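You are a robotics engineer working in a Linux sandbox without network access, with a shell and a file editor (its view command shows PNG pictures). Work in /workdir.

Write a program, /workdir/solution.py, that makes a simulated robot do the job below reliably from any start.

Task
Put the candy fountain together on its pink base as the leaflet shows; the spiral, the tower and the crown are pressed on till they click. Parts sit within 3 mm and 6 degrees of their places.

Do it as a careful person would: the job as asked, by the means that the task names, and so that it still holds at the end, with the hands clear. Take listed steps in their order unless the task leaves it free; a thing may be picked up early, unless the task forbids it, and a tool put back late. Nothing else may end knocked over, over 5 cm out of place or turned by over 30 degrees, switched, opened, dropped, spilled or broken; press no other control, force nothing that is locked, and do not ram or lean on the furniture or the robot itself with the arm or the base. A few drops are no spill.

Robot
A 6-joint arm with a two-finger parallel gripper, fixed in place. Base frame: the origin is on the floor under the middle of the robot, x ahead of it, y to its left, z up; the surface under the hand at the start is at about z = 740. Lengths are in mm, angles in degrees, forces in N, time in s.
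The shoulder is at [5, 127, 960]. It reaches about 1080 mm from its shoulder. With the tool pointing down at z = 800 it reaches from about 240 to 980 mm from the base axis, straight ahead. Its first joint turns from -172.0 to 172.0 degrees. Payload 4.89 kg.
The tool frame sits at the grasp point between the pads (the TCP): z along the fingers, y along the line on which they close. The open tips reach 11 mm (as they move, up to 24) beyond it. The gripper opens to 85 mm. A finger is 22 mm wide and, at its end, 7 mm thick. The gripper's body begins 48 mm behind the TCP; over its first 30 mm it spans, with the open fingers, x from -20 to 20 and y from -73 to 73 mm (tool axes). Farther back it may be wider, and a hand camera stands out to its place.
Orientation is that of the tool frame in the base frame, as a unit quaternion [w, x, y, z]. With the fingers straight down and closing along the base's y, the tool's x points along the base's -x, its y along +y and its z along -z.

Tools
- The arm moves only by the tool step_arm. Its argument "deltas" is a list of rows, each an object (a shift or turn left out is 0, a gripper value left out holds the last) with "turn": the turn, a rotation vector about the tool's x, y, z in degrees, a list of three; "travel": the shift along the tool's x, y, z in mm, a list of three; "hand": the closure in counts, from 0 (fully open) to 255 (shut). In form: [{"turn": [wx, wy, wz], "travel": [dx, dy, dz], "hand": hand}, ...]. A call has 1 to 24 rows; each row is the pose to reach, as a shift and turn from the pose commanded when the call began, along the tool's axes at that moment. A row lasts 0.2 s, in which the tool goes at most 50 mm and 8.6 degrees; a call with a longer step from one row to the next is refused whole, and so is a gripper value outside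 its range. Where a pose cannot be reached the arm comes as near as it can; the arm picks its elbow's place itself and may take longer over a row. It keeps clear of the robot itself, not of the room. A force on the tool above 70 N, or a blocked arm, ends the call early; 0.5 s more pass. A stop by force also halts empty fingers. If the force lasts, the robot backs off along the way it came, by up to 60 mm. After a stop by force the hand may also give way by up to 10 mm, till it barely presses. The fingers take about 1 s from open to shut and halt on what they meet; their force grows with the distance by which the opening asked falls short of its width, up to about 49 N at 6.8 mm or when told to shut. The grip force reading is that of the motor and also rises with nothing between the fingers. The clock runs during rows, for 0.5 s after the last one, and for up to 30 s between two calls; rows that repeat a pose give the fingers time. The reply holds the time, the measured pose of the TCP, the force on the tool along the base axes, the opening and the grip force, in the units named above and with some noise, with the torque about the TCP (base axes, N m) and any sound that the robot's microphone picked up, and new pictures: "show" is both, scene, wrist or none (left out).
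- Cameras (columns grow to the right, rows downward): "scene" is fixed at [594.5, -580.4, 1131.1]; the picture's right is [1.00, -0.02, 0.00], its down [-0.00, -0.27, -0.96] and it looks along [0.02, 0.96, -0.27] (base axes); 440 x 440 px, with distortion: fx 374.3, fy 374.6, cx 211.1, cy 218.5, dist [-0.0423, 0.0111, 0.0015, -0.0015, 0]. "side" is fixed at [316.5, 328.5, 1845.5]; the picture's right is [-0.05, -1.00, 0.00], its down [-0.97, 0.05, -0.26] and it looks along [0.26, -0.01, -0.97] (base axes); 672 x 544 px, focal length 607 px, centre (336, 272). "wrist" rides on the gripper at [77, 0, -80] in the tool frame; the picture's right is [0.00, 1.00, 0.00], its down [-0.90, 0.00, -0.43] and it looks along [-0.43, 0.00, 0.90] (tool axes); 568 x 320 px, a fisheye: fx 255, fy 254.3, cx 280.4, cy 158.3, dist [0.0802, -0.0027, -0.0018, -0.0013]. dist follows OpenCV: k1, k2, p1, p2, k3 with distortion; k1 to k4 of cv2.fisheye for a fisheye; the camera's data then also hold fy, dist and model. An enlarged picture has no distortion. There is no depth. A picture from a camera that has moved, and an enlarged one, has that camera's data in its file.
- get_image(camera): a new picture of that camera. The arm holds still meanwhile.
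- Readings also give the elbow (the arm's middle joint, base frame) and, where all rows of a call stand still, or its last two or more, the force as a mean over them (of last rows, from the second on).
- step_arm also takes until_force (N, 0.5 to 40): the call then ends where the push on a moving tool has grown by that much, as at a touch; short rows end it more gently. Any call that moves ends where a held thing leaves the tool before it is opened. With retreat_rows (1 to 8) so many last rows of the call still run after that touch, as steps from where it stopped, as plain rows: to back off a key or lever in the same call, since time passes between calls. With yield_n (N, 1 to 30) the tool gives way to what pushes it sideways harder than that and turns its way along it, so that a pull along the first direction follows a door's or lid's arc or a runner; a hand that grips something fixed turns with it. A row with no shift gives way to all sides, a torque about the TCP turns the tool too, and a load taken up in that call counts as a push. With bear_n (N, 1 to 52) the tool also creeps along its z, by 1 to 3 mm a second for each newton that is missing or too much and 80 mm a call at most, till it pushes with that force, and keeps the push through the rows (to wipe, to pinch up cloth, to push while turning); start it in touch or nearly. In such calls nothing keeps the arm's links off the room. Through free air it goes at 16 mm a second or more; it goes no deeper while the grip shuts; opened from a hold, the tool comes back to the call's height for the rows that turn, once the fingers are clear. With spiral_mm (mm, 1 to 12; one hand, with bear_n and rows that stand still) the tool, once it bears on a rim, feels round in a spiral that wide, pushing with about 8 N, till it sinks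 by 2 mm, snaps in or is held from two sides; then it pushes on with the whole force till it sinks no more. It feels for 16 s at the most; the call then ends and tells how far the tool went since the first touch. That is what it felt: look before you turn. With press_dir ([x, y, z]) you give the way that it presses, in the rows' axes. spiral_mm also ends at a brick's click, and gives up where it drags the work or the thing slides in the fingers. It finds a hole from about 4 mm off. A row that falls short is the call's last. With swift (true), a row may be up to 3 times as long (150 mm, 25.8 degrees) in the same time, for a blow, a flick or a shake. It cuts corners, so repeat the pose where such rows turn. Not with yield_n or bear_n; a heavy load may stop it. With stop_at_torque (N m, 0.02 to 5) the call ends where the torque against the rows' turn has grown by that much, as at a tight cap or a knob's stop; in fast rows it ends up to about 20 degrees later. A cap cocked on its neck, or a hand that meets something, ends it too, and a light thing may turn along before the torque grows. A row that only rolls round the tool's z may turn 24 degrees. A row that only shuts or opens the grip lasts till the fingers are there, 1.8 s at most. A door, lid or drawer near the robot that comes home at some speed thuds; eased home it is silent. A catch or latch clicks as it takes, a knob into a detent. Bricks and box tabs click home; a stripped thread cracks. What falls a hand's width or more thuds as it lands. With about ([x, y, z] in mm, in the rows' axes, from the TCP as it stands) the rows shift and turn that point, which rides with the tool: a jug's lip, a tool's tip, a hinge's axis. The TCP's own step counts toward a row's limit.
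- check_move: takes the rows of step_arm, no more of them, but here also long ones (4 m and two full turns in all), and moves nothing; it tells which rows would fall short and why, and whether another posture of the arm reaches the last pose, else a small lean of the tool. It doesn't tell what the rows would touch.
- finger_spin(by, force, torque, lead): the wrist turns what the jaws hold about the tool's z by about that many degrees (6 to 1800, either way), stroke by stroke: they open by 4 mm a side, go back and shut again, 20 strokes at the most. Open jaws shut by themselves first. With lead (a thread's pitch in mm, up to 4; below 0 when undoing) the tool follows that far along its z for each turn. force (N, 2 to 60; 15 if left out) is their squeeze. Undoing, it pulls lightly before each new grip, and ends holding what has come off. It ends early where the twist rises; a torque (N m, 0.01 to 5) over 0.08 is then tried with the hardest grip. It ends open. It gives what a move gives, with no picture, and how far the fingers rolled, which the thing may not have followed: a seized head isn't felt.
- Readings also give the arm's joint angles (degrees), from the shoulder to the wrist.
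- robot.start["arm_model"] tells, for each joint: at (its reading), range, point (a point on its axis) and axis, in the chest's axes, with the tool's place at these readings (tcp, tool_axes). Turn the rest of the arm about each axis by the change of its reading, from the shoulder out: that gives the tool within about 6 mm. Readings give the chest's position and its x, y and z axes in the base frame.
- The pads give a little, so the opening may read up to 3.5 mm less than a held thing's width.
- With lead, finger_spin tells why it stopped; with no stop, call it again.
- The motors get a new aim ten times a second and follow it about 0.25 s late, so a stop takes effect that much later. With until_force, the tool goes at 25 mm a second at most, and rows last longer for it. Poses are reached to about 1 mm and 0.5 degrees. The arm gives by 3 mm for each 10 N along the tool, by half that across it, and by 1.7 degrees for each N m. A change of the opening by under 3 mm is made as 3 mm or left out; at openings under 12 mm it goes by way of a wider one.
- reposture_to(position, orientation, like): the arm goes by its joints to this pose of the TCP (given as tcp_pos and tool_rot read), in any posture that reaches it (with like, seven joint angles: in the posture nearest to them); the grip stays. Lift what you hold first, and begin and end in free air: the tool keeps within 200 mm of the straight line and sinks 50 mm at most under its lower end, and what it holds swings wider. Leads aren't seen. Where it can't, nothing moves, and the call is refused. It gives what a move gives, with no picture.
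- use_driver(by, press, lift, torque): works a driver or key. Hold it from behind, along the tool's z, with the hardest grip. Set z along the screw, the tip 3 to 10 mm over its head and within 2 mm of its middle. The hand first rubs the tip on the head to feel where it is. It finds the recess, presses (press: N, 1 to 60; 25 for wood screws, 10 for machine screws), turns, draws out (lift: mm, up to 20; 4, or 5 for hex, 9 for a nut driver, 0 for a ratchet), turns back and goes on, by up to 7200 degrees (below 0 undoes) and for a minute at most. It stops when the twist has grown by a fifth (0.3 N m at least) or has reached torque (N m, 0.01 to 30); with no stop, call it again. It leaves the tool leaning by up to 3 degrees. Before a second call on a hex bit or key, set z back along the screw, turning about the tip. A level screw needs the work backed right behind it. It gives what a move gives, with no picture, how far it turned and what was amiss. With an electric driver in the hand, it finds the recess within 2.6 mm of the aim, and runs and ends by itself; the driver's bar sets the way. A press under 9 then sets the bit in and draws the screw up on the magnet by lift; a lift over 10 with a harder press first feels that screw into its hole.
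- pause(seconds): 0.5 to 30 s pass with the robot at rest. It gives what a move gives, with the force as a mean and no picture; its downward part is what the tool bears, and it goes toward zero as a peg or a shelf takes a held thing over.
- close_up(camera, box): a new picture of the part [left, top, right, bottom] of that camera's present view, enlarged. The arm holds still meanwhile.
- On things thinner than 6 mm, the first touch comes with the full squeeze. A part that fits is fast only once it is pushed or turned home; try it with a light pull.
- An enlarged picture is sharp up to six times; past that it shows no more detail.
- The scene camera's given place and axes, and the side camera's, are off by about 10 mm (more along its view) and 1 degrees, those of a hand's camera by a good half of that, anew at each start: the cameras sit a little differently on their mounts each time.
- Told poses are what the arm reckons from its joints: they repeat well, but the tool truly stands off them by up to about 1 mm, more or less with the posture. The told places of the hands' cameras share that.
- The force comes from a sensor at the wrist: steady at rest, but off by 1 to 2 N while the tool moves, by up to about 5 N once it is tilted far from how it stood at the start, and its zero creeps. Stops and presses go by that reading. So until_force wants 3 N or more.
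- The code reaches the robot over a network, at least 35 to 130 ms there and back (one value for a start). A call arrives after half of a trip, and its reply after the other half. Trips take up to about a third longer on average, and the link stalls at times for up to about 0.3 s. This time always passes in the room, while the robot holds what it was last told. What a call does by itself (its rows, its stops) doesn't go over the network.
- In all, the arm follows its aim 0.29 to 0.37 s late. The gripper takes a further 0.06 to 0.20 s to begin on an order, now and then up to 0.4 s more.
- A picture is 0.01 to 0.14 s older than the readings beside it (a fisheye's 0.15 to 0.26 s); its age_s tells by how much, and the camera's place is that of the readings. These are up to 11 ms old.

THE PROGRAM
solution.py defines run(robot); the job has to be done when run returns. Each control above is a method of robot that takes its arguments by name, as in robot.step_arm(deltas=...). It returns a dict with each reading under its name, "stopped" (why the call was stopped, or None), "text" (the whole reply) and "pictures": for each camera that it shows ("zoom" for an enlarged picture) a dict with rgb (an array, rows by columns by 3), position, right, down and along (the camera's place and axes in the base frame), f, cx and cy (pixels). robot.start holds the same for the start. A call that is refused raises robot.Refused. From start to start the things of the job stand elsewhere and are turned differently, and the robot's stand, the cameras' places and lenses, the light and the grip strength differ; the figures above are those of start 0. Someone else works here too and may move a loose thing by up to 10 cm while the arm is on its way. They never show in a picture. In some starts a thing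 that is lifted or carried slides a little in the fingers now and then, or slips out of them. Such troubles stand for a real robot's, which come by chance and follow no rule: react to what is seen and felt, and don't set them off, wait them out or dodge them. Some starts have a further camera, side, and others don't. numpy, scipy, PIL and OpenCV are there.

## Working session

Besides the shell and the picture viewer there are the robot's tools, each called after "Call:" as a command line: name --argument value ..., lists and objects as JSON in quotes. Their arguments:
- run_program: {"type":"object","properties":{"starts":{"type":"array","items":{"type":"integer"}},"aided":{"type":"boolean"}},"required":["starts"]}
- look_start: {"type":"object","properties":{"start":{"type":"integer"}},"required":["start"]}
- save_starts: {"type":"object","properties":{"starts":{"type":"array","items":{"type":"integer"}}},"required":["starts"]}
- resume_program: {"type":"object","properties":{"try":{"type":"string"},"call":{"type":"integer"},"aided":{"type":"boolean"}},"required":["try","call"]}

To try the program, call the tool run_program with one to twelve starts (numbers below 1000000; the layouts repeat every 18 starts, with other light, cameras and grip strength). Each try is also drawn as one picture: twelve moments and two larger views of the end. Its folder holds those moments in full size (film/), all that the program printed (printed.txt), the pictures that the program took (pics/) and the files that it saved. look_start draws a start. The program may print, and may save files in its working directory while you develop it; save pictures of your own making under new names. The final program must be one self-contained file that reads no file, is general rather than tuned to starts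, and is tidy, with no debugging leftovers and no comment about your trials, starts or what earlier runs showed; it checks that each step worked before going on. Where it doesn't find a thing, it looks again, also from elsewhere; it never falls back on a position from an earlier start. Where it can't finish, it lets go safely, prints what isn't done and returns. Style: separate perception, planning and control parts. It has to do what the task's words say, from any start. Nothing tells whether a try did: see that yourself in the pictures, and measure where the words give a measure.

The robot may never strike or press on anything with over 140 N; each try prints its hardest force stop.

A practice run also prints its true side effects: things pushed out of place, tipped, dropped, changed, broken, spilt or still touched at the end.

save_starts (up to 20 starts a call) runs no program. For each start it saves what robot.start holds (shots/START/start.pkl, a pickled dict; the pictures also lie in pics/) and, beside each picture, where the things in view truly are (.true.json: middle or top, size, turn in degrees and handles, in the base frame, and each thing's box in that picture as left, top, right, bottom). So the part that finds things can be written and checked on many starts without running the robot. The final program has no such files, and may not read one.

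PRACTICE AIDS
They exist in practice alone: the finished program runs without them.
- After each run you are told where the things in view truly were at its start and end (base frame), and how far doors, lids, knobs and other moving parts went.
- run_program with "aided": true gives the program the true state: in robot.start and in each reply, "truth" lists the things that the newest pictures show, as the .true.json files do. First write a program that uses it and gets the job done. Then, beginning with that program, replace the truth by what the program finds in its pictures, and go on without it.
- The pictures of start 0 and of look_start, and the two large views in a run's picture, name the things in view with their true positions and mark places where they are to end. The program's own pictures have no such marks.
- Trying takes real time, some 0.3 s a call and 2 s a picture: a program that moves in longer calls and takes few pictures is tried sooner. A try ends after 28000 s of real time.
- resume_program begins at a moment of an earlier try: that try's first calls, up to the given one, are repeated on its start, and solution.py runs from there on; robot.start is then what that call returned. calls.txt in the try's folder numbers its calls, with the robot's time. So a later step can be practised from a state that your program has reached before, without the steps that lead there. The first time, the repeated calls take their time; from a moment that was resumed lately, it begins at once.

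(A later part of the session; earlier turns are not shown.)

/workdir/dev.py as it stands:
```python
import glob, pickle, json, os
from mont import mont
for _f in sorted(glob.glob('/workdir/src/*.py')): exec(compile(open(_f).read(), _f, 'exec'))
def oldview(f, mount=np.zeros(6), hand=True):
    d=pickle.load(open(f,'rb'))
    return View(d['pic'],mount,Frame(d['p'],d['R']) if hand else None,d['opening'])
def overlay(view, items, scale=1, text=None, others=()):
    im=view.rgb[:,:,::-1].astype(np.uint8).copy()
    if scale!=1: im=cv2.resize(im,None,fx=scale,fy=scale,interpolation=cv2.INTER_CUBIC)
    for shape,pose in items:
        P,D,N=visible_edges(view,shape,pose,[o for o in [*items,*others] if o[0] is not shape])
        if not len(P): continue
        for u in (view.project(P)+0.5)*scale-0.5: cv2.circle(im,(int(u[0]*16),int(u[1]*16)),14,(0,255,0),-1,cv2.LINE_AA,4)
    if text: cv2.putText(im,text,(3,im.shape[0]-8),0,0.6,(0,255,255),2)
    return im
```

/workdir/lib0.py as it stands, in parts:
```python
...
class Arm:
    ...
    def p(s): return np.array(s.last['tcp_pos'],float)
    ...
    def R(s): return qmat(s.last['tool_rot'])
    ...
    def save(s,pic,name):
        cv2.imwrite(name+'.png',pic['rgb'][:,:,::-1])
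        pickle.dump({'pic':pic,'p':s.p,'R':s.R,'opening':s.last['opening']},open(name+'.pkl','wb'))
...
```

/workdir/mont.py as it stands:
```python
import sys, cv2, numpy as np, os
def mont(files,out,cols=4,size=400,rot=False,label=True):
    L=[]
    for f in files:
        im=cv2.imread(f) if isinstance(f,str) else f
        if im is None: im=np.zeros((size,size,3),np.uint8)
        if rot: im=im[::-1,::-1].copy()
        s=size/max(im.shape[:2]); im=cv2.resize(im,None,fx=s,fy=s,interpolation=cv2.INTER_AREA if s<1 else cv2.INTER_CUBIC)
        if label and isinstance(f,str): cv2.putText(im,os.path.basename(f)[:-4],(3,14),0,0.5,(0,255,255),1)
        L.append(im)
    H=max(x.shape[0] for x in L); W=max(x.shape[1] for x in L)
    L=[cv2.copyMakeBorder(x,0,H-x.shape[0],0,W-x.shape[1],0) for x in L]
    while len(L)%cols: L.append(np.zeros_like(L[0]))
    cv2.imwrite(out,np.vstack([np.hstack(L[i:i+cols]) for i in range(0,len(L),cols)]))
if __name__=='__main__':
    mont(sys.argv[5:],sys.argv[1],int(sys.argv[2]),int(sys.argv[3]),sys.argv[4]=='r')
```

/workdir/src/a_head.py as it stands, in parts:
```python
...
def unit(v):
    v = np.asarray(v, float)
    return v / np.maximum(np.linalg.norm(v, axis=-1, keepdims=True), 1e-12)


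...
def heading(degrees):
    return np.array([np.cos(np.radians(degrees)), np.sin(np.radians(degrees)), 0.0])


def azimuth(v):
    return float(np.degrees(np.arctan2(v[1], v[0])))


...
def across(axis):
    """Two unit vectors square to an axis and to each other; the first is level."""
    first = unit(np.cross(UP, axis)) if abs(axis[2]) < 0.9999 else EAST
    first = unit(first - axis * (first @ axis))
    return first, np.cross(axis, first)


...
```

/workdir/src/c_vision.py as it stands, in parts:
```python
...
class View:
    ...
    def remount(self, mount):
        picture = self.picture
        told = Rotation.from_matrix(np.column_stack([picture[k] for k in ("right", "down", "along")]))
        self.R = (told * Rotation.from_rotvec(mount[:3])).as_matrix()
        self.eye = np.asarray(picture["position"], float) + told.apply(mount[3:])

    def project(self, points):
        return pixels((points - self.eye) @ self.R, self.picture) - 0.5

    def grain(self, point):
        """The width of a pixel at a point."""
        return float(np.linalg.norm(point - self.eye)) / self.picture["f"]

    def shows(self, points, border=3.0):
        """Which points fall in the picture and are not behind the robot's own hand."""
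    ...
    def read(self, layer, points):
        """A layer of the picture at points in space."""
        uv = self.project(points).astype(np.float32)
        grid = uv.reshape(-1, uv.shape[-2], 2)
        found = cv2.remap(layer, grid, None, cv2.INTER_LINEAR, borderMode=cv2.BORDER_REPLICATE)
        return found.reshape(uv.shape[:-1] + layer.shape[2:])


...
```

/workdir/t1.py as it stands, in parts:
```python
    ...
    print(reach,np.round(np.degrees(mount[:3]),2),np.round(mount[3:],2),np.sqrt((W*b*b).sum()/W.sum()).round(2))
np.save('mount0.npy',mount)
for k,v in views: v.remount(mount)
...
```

View /workdir/view/a.png

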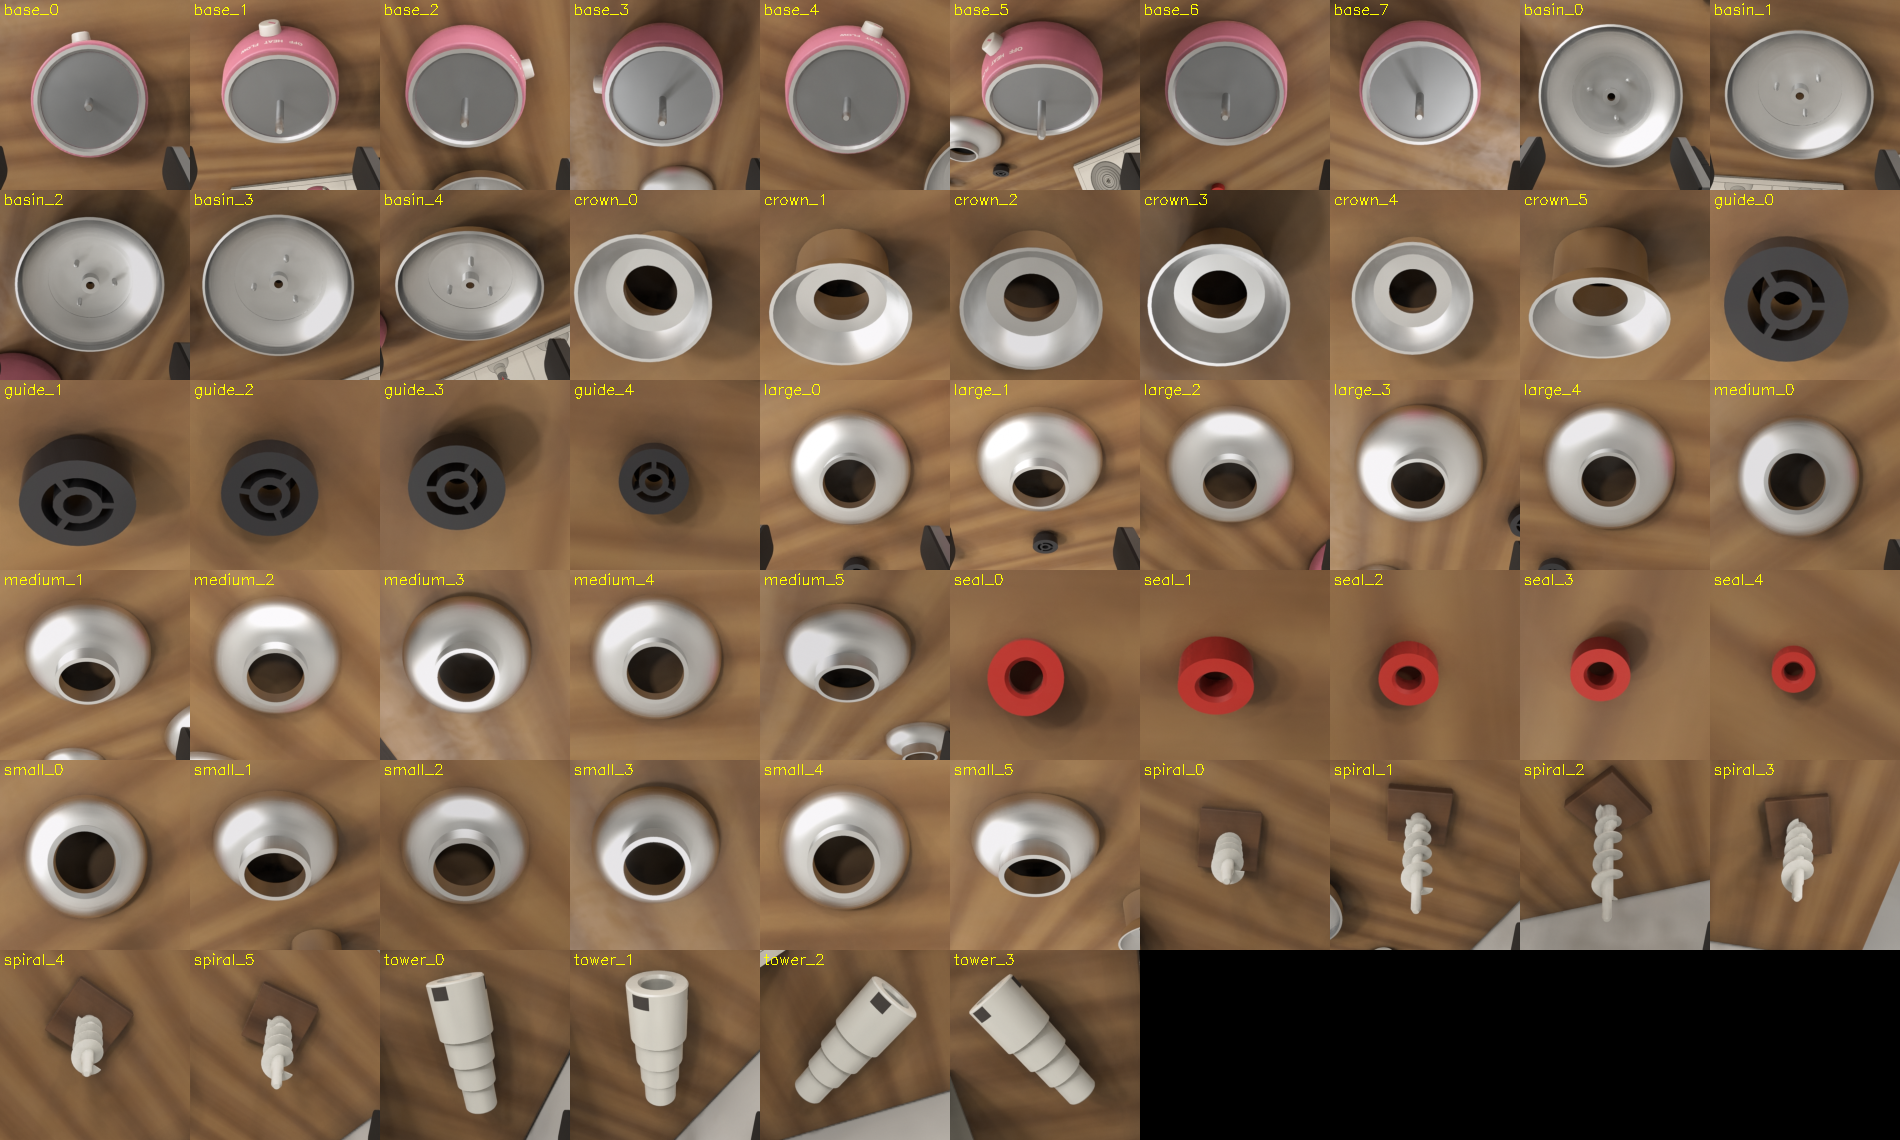

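```bash
cd /workdir && cat > t2.py <<'E'
from dev import *
from scipy.optimize import least_squares
S={'base':[585.8,384.8,740],'basin':[480,559,740],'seal':[411,379,740],'large':[745,261,740],'medium':[672,109,740],'small':[840,120,740],'guide':[853,309,740],'crown':[936,165,740]}
views={k:[oldview(f,np.load('mount0.npy')) for f in sorted(glob.glob(f'runs/014_start0/{k}_?.pkl'))] for k in S}
# rings with polarity (+1: brighter outside)
RG=[('large',23,32,1),('medium',20,29,1),('small',17,26,1),('crown',11,22,1),('crown',27.3,32,-1),('basin',80,36,-1),('basin',4.8,15.5,1)]
def ring(v,foot,r,h,pol,reach):
    a=np.linspace(0,2*np.pi,90,endpoint=False); out=np.stack([np.cos(a),np.sin(a),0*a],1)
    offs=np.arange(-reach,reach,0.05)
    P=foot+[0,0,h]+(r+offs)[None,:,None]*out[:,None]
    t=v.read(v.rgb,P)[:,:,2]
    t=ndimage.gaussian_filter1d(t,v.grain(foot)/0.05*0.8,axis=1,mode='nearest')
    g=pol*np.gradient(t,axis=1); i=g.argmax(1); Q=P[np.arange(90),i]; ok=v.shows(Q)&(i>2)&(i<len(offs)-3)&(g.max(1)*v.grain(foot)/0.05>5)
    return v.project(Q[ok])+0.5
names=list(S); mount=np.load('mount0.npy'); feet={k:np.array(S[k],float) for k in S}
rh=np.array([[r,h] for _,r,h,_ in RG],float)
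for reach in (5,3,1.5):
    data=[]
    for j,(k,_,_,pol) in enumerate(RG):
        for v in views[k]:
            v.remount(mount); uv=ring(v,feet[k],*rh[j],pol,min(reach,rh[j][0]-1)); p=v.picture
            data.append((j,k,v,np.column_stack([(uv[:,0]-p['cx'])/p['f'],(uv[:,1]-p['cy'])/p['f'],np.ones(len(uv))])))
    def res(x,split=False):
        out=[]
        for j,k,v,rays in data:
            v.remount(x[:6]); i=6+2*names.index(k); r,h=x[6+2*len(names)+2*j:][:2]
            d=rays@v.R.T; Q=v.eye+d*((740+h-v.eye[2])/d[:,2])[:,None]
            out.append(np.hypot(*(Q[:,:2]-x[i:i+2]).T)-r)
        if split: return out
        return np.hstack(out+[0.3*(x[6:6+2*len(names)]-np.hstack([S[k][:2] for k in names]))])
    x=np.r_[mount,np.hstack([feet[k][:2] for k in names]),rh.ravel()]
    x=least_squares(res,x,loss='soft_l1',f_scale=0.3,x_scale='jac').x
    mount=x[:6]; rh=x[6+2*len(names):].reshape(-1,2)
    for i,k in enumerate(names): feet[k][:2]=x[6+2*i:8+2*i]
    print(np.degrees(mount[:3]).round(2),mount[3:].round(2)); print([(g[0],*q.round(2).tolist()) for g,q in zip(RG,rh)])
print({k:feet[k].round(1).tolist() for k in S})
for (j,k,v,_),r in zip(data,res(x,True)): print(k,j,len(r),np.median(r).round(2),np.median(abs(r)).round(2),end=' | ')
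np.save('mount14.npy',mount)
E
python3 t2.py
```

```text
[-0.97  0.31 -0.16] [ 4.9  -5.79  0.41]
[('large', 22.35, 32.3), ('medium', 19.39, 28.91), ('small', 16.45, 25.84), ('crown', 10.89, 20.87), ('crown', 27.02, 31.37), ('basin', 79.35, 36.19), ('basin', 4.76, 16.29)]
[-0.97  0.31 -0.16] [ 4.9  -5.79  0.4 ]
[('large', 22.35, 32.29), ('medium', 19.39, 28.9), ('small', 16.45, 25.83), ('crown', 10.89, 20.87), ('crown', 27.02, 31.36), ('basin', 79.36, 36.19), ('basin', 4.77, 16.28)]
[-0.97  0.31 -0.16] [ 4.9  -5.79  0.4 ]
[('large', 22.35, 32.29), ('medium', 19.39, 28.9), ('small', 16.45, 25.83), ('crown', 10.89, 20.87), ('crown', 27.01, 31.37), ('basin', 79.36, 36.19), ('basin', 4.77, 16.28)]
{'base': [585.8, 384.8, 740.0], 'basin': [479.8, 559.0, 740.0], 'seal': [411.0, 379.0, 740.0], 'large': [744.5, 261.2, 740.0], 'medium': [672.4, 108.8, 740.0], 'small': [840.2, 119.7, 740.0], 'guide': [853.0, 309.0, 740.0], 'crown': [936.3, 165.2, 740.0]}
large 0 90 -0.0 0.15 | large 0 90 0.0 0.15 | large 0 90 -0.03 0.45 | large 0 90 -0.05 0.1 | large 0 90 0.05 0.2 | medium 1 90 0.0 0.1 | medium 1 90 0.03 0.2 | medium 1 90 0.05 0.1 | medium 1 90 -0.0 0.05 | medium 1 90 0.05 0.2 | medium 1 90 -0.03 0.1 | small 2 90 0.05 0.2 | small 2 90 0.05 0.55 | small 2 90 0.05 0.05 | small 2 90 -0.0 0.0 | small 2 90 0.05 0.05 | small 2 90 -0.12 0.25 | crown 3 90 0.02 0.05 | crown 3 90 -0.0 0.25 | crown 3 90 0.03 0.2 | crown 3 90 -0.05 0.15 | crown 3 90 0.02 0.2 | crown 3 90 -0.05 0.15 | crown 4 90 0.05 0.05 | crown 4 90 0.0 0.25 | crown 4 90 0.03 0.2 | crown 4 90 -0.05 0.15 | crown 4 90 0.05 0.2 | crown 4 90 -0.1 0.15 | basin 5 90 -0.05 0.18 | basin 5 90 0.05 0.15 | basin 5 90 -0.05 0.1 | basin 5 90 0.05 0.15 | basin 5 90 -0.05 0.15 | basin 6 90 -0.03 0.2 | basin 6 90 0.02 0.15 | basin 6 90 -0.0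 0.1 | basin 6 90 0.0 0.15 | basin 6 90 -0.03 0.15 | 
```

```bash
cd /workdir && cat > t3.py <<'E'
from dev import *
mount=np.load('mount14.npy')
S={'base':([585.8,384.8,740],70,100),'basin':([479.8,559,740],84,40),'seal':([411,379,740],12,12),'large':([744.5,261.2,740],64,36),'medium':([672.4,108.8,740],53,33),'small':([840.2,119.7,740],42,30),'guide':([853,309,740],18,19),'crown':([936.3,165.2,740],30,35),'tower':(None,28,135)}
ims=[]
for k,(foot,R,H) in S.items():
    views=[oldview(f,mount) for f in sorted(glob.glob(f'runs/014_start0/{k}_?.pkl'))]
    ax=UP
    if k=='tower': ax=heading(75); foot=np.array([445,789,765.])-64*ax
    foot=np.array(foot,float); e1,e2=across(ax)
    a=np.linspace(0,2*np.pi,72,endpoint=False); out=np.cos(a)[:,None]*e1+np.sin(a)[:,None]*e2; tan=np.cross(ax,out)
    def score(foot,rs,hs,views):
        tot=np.zeros((len(hs),len(rs)))
        for v in views:
            if not hasattr(v,'g'):
                t=cv2.GaussianBlur(v.tone,(0,0),1.0); v.g=np.dstack([cv2.Sobel(t,cv2.CV_32F,1,0)/8,cv2.Sobel(t,cv2.CV_32F,0,1)/8])
                v.gx,v.gy=[np.ascontiguousarray(x) for x in (v.g[...,:3],v.g[...,3:])]
            for i,h in enumerate(hs):
                P=foot+h*ax+rs[:,None,None]*out[None]
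                T=v.project(P+0.1*tan)-v.project(P); T=unit(T)
                g=np.linalg.norm(v.read(v.gx,P)*T[...,1:]-v.read(v.gy,P)*T[...,:1],axis=2)
                tot[i]+=(g/(g+0.04)).mean(1)/len(views)
        return tot
    rs=np.arange(1,R,0.2); hs=np.arange(-3,H,0.25 if H<50 else 0.5)
    tot=score(foot,rs,hs,views)
    pk=(tot==ndimage.maximum_filter(tot,(13,7)))&(tot>0.22)
    L=sorted([(tot[i,j],rs[j],hs[i]) for i,j in zip(*np.nonzero(pk))],reverse=True)[:16]
    print(k,[(round(float(r),1),round(float(h),1),round(float(s),2)) for s,r,h in L])
    im=cv2.applyColorMap((np.clip(tot[::-1]/0.7,0,1)*255).astype(np.uint8),cv2.COLORMAP_JET)
    im=cv2.resize(im,None,fx=1,fy=(hs[1]-hs[0])/0.2); cv2.putText(im,k,(2,12),0,0.4,(255,255,255),1); ims.append(im)
mont(ims,'view/a.png',3,560)
E
time python3 t3.py
```

```text
base [(56.8, 57.5, 0.78), (2.6, 95.0, 0.72), (52.6, 57.0, 0.66), (59.6, 54.5, 0.66), (61.0, 51.5, 0.65), (50.4, 54.0, 0.63), (4.0, 52.5, 0.5), (67.0, 21.0, 0.49), (54.0, 62.0, 0.48), (54.6, 47.5, 0.47), (65.6, 32.0, 0.45), (4.0, 85.0, 0.41), (4.0, 65.5, 0.4), (4.2, 71.0, 0.39), (2.0, 76.0, 0.37), (1.0, 74.5, 0.36)]
basin [(4.6, 16.2, 0.92), (79.4, 36.2, 0.88), (76.6, 36.8, 0.78), (77.4, 39.2, 0.73), (76.6, 21.0, 0.65), (75.0, 23.8, 0.64), (2.4, 8.2, 0.62), (1.4, 9.2, 0.61), (4.4, 0.0, 0.49), (77.6, 24.8, 0.49), (73.2, 29.5, 0.49), (10.4, 2.8, 0.4), (10.4, 16.2, 0.37), (50.0, 7.0, 0.34), (3.2, 30.5, 0.32), (52.4, 1.2, 0.24)]
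seal [(4.4, 8.0, 0.66), (10.0, 9.2, 0.51), (9.6, -0.5, 0.39), (1.2, 11.5, 0.32), (1.0, 7.5, 0.29), (1.0, -1.8, 0.29)]
large [(22.2, 32.2, 0.9), (21.4, 23.2, 0.63), (55.8, 8.8, 0.6), (24.2, 18.0, 0.57), (59.2, 1.8, 0.53), (26.0, 23.5, 0.4), (25.4, 32.2, 0.39), (18.8, 18.2, 0.33), (7.0, -1.0, 0.31), (8.4, -3.0, 0.29), (1.0, 5.8, 0.27), (11.6, -3.0, 0.25), (16.8, 0.2, 0.25), (2.4, 8.2, 0.25), (15.6, -3.0, 0.24), (2.6, 3.8, 0.24)]
medium [(19.4, 29.0, 0.9), (19.2, 18.2, 0.6), (45.6, 7.0, 0.56), (43.6, 10.2, 0.53), (22.6, 29.0, 0.5), (21.2, 15.2, 0.48), (18.0, 24.8, 0.47), (48.2, 0.5, 0.46), (39.2, 15.0, 0.36), (1.0, 6.5, 0.32), (3.8, -2.5, 0.3), (11.6, 5.0, 0.29), (1.2, 13.5, 0.29), (5.2, -0.2, 0.29), (2.4, 4.0, 0.29), (1.8, 9.0, 0.28)]
small [(16.4, 26.0, 0.88), (16.4, 15.0, 0.57), (19.6, 26.0, 0.57), (35.2, 7.0, 0.51), (33.8, 8.8, 0.5), (34.4, 4.2, 0.49), (37.2, 0.0, 0.46), (34.0, 0.8, 0.45), (14.6, 21.0, 0.42), (18.4, 12.0, 0.41), (20.0, 16.8, 0.33), (3.2, -0.5, 0.32), (2.6, 11.2, 0.31), (1.0, 9.5, 0.3), (3.8, 12.2, 0.3), (1.0, 12.8, 0.3)]
guide [(3.2, 15.8, 0.51), (8.2, 17.8, 0.51), (2.0, 10.2, 0.49), (9.0, 15.8, 0.49), (7.6, 13.5, 0.44), (5.6, 11.2, 0.42), (8.4, 11.5, 0.42), (3.4, 5.2, 0.4), (2.2, -0.5, 0.39), (5.6, 18.8, 0.37), (4.8, 3.0, 0.36), (1.2, 3.8, 0.34), (2.4, 2.8, 0.33), (16.8, 15.8, 0.3), (15.2, 3.2, 0.3), (14.0, -1.8, 0.29)]
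crown [(10.8, 21.0, 0.9), (27.0, 31.2, 0.82), (25.6, 31.2, 0.54), (18.0, 20.8, 0.51), (18.8, -3.0, 0.36), (16.0, 1.5, 0.32), (1.0, 28.2, 0.32), (1.0, 12.2, 0.32), (3.8, 6.2, 0.3), (1.0, 8.8, 0.3), (1.8, 30.8, 0.3), (7.0, 11.8, 0.3), (14.8, 3.5, 0.3), (3.0, 11.2, 0.29), (6.2, 8.8, 0.29), (3.4, 33.0, 0.29)]
tower [(25.4, 1.0, 0.67), (24.2, 0.0, 0.65), (1.0, -2.0, 0.64), (16.6, 126.5, 0.57), (15.4, 0.0, 0.57), (19.6, 99.5, 0.54), (9.4, -2.0, 0.53), (22.6, 75.5, 0.51), (25.6, 49.5, 0.49), (12.0, 2.5, 0.48), (1.0, 86.5, 0.45), (1.0, 111.0, 0.43), (1.0, 7.5, 0.41), (1.0, 3.0, 0.4), (1.6, 60.0, 0.4), (14.8, 4.0, 0.39)]
real	0m25.076s
user	0m24.987s
sys	0m0.272s
```

View /workdir/view/a.png

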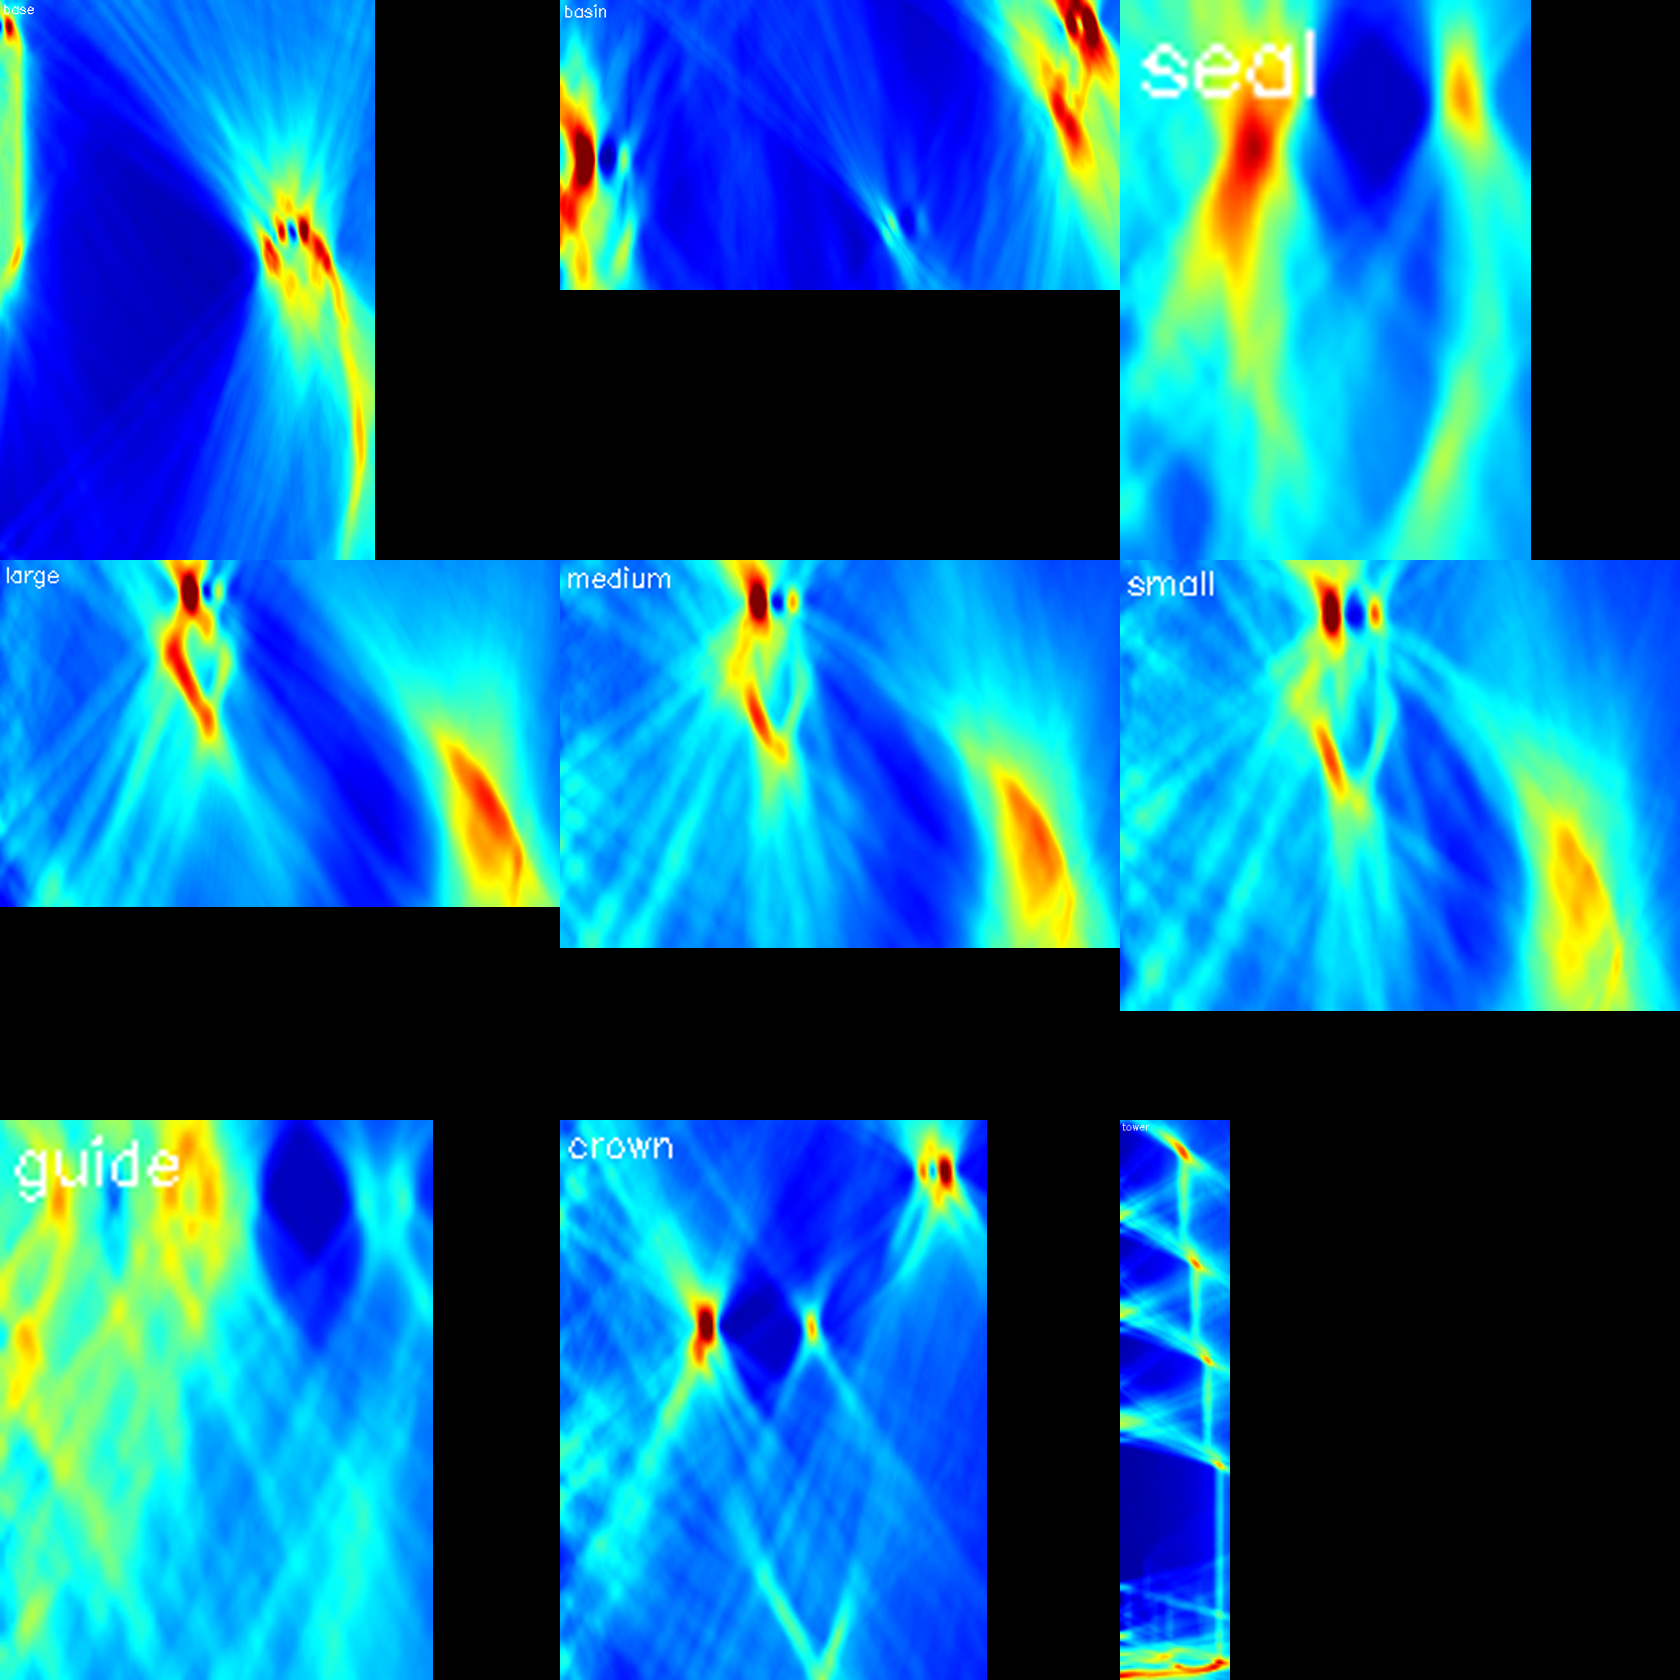

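```bash
cd /workdir && cat > t4.py <<'E'
from dev import *
mount=np.load('mount14.npy')
foot=np.array([278,519,752.])
ims=[]
for f in ['runs/014_start0/spiral_1.pkl','runs/014_start0/spiral_2.pkl']:
    v=oldview(f,mount)
    e=unit(np.cross(UP,foot-v.eye)); hs=np.arange(125,-12,-0.125); rs=np.arange(-22,22,0.125)
    im=v.read(v.rgb,foot+hs[:,None,None]*UP+rs[None,:,None]*e)[:,:,::-1].astype(np.uint8).copy()
    for h in range(0,121,10): y=int((125-h)*8); cv2.line(im,(0,y),(30,y),(0,255,0),1); cv2.putText(im,str(h),(0,y-2),0,0.45,(0,255,255),1)
    for r in (-12,-7,-4,0,4,7,12): x=int((r+22)*8); cv2.line(im,(x,0),(x,60),(0,255,0),1); cv2.line(im,(x,1060),(x,1096),(0,255,0),1)
    ims.append(im); print(azimuth(v.eye-foot), azimuth(e))
for f in ['runs/003_start0/feeder_scene.png','runs/008_start0/feeder_held.png','runs/006_start0/feeder_held.png']:
    im=cv2.imread(f)
    if im is not None and im.shape[0]==im.shape[1]: ims.append(cv2.resize(im,(1096,1096),interpolation=cv2.INTER_CUBIC)[:,300:800])
cv2.imwrite('view/a.png',np.hstack(ims))
E
python3 t4.py; ls runs/0{06,08,10,11,13}_start0/*.png | tr '\n' ' '
```

```text
-114.1596808032572 155.8403191967428
-69.43179063482528 -159.4317906348253
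runs/006_start0/basin_done.png runs/006_start0/basin_held.png runs/006_start0/basin_over.png runs/006_start0/film.png runs/006_start0/sc_basin_in.png runs/006_start0/sc_basin_over.png runs/006_start0/seal_held.png runs/006_start0/seal_in.png runs/006_start0/seal_over.png runs/008_start0/basin_done.png runs/008_start0/basin_held.png runs/008_start0/basin_over.png runs/008_start0/film.png runs/008_start0/sc_basin_in.png runs/008_start0/sc_basin_over.png runs/008_start0/sc_spiral_in.png runs/008_start0/sc_spiral_over.png runs/008_start0/seal_done.png runs/008_start0/seal_held.png runs/008_start0/seal_in.png runs/008_start0/seal_over.png runs/008_start0/spiral_held.png runs/008_start0/spiral_in.png runs/008_start0/spiral_over.png runs/010_start0/film.png runs/010_start0/sc_spiral_in.png runs/010_start0/spiral_held.png runs/010_start0/spiral_over.png runs/010_start0/tower_held.png runs/011_start0/film.png runs/011_start0/flipped.png runs/011_start0/held.png runs/011_start0/lying.png runs/011_start0/pre.png runs/011_start0/sc_flip.png runs/011_start0/sc_pre.png runs/011_start0/sc_tower_in.png runs/011_start0/stood.png runs/011_start0/tower_held.png runs/011_start0/tower_over.png runs/013_start0/crown_held.png runs/013_start0/crown_over.png runs/013_start0/film.png runs/013_start0/final.png runs/013_start0/guide_held.png runs/013_start0/guide_over.png runs/013_start0/large_held.png runs/013_start0/large_over.png runs/013_start0/mediu_held.png runs/013_start0/mediu_over.png runs/013_start0/sc_crown.png runs/013_start0/sc_guide.png runs/013_start0/sc_large.png runs/013_start0/sc_mediu.png runs/013_start0/sc_small.png runs/013_start0/small_held.png runs/013_start0/small_over.png runs/013_start0/tall.png runs/013_start0/tower_done.png runs/013_start0/ttop.png [ WARN:0@0.286] global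 loadsave.cpp:275 findDecoder imread_('runs/008_start0/feeder_held.png'): can't open/read file: check file path/integrity
[ WARN:0@0.286] global loadsave.cpp:275 findDecoder imread_('runs/006_start0/feeder_held.png'): can't open/read file: check file path/integrity
```

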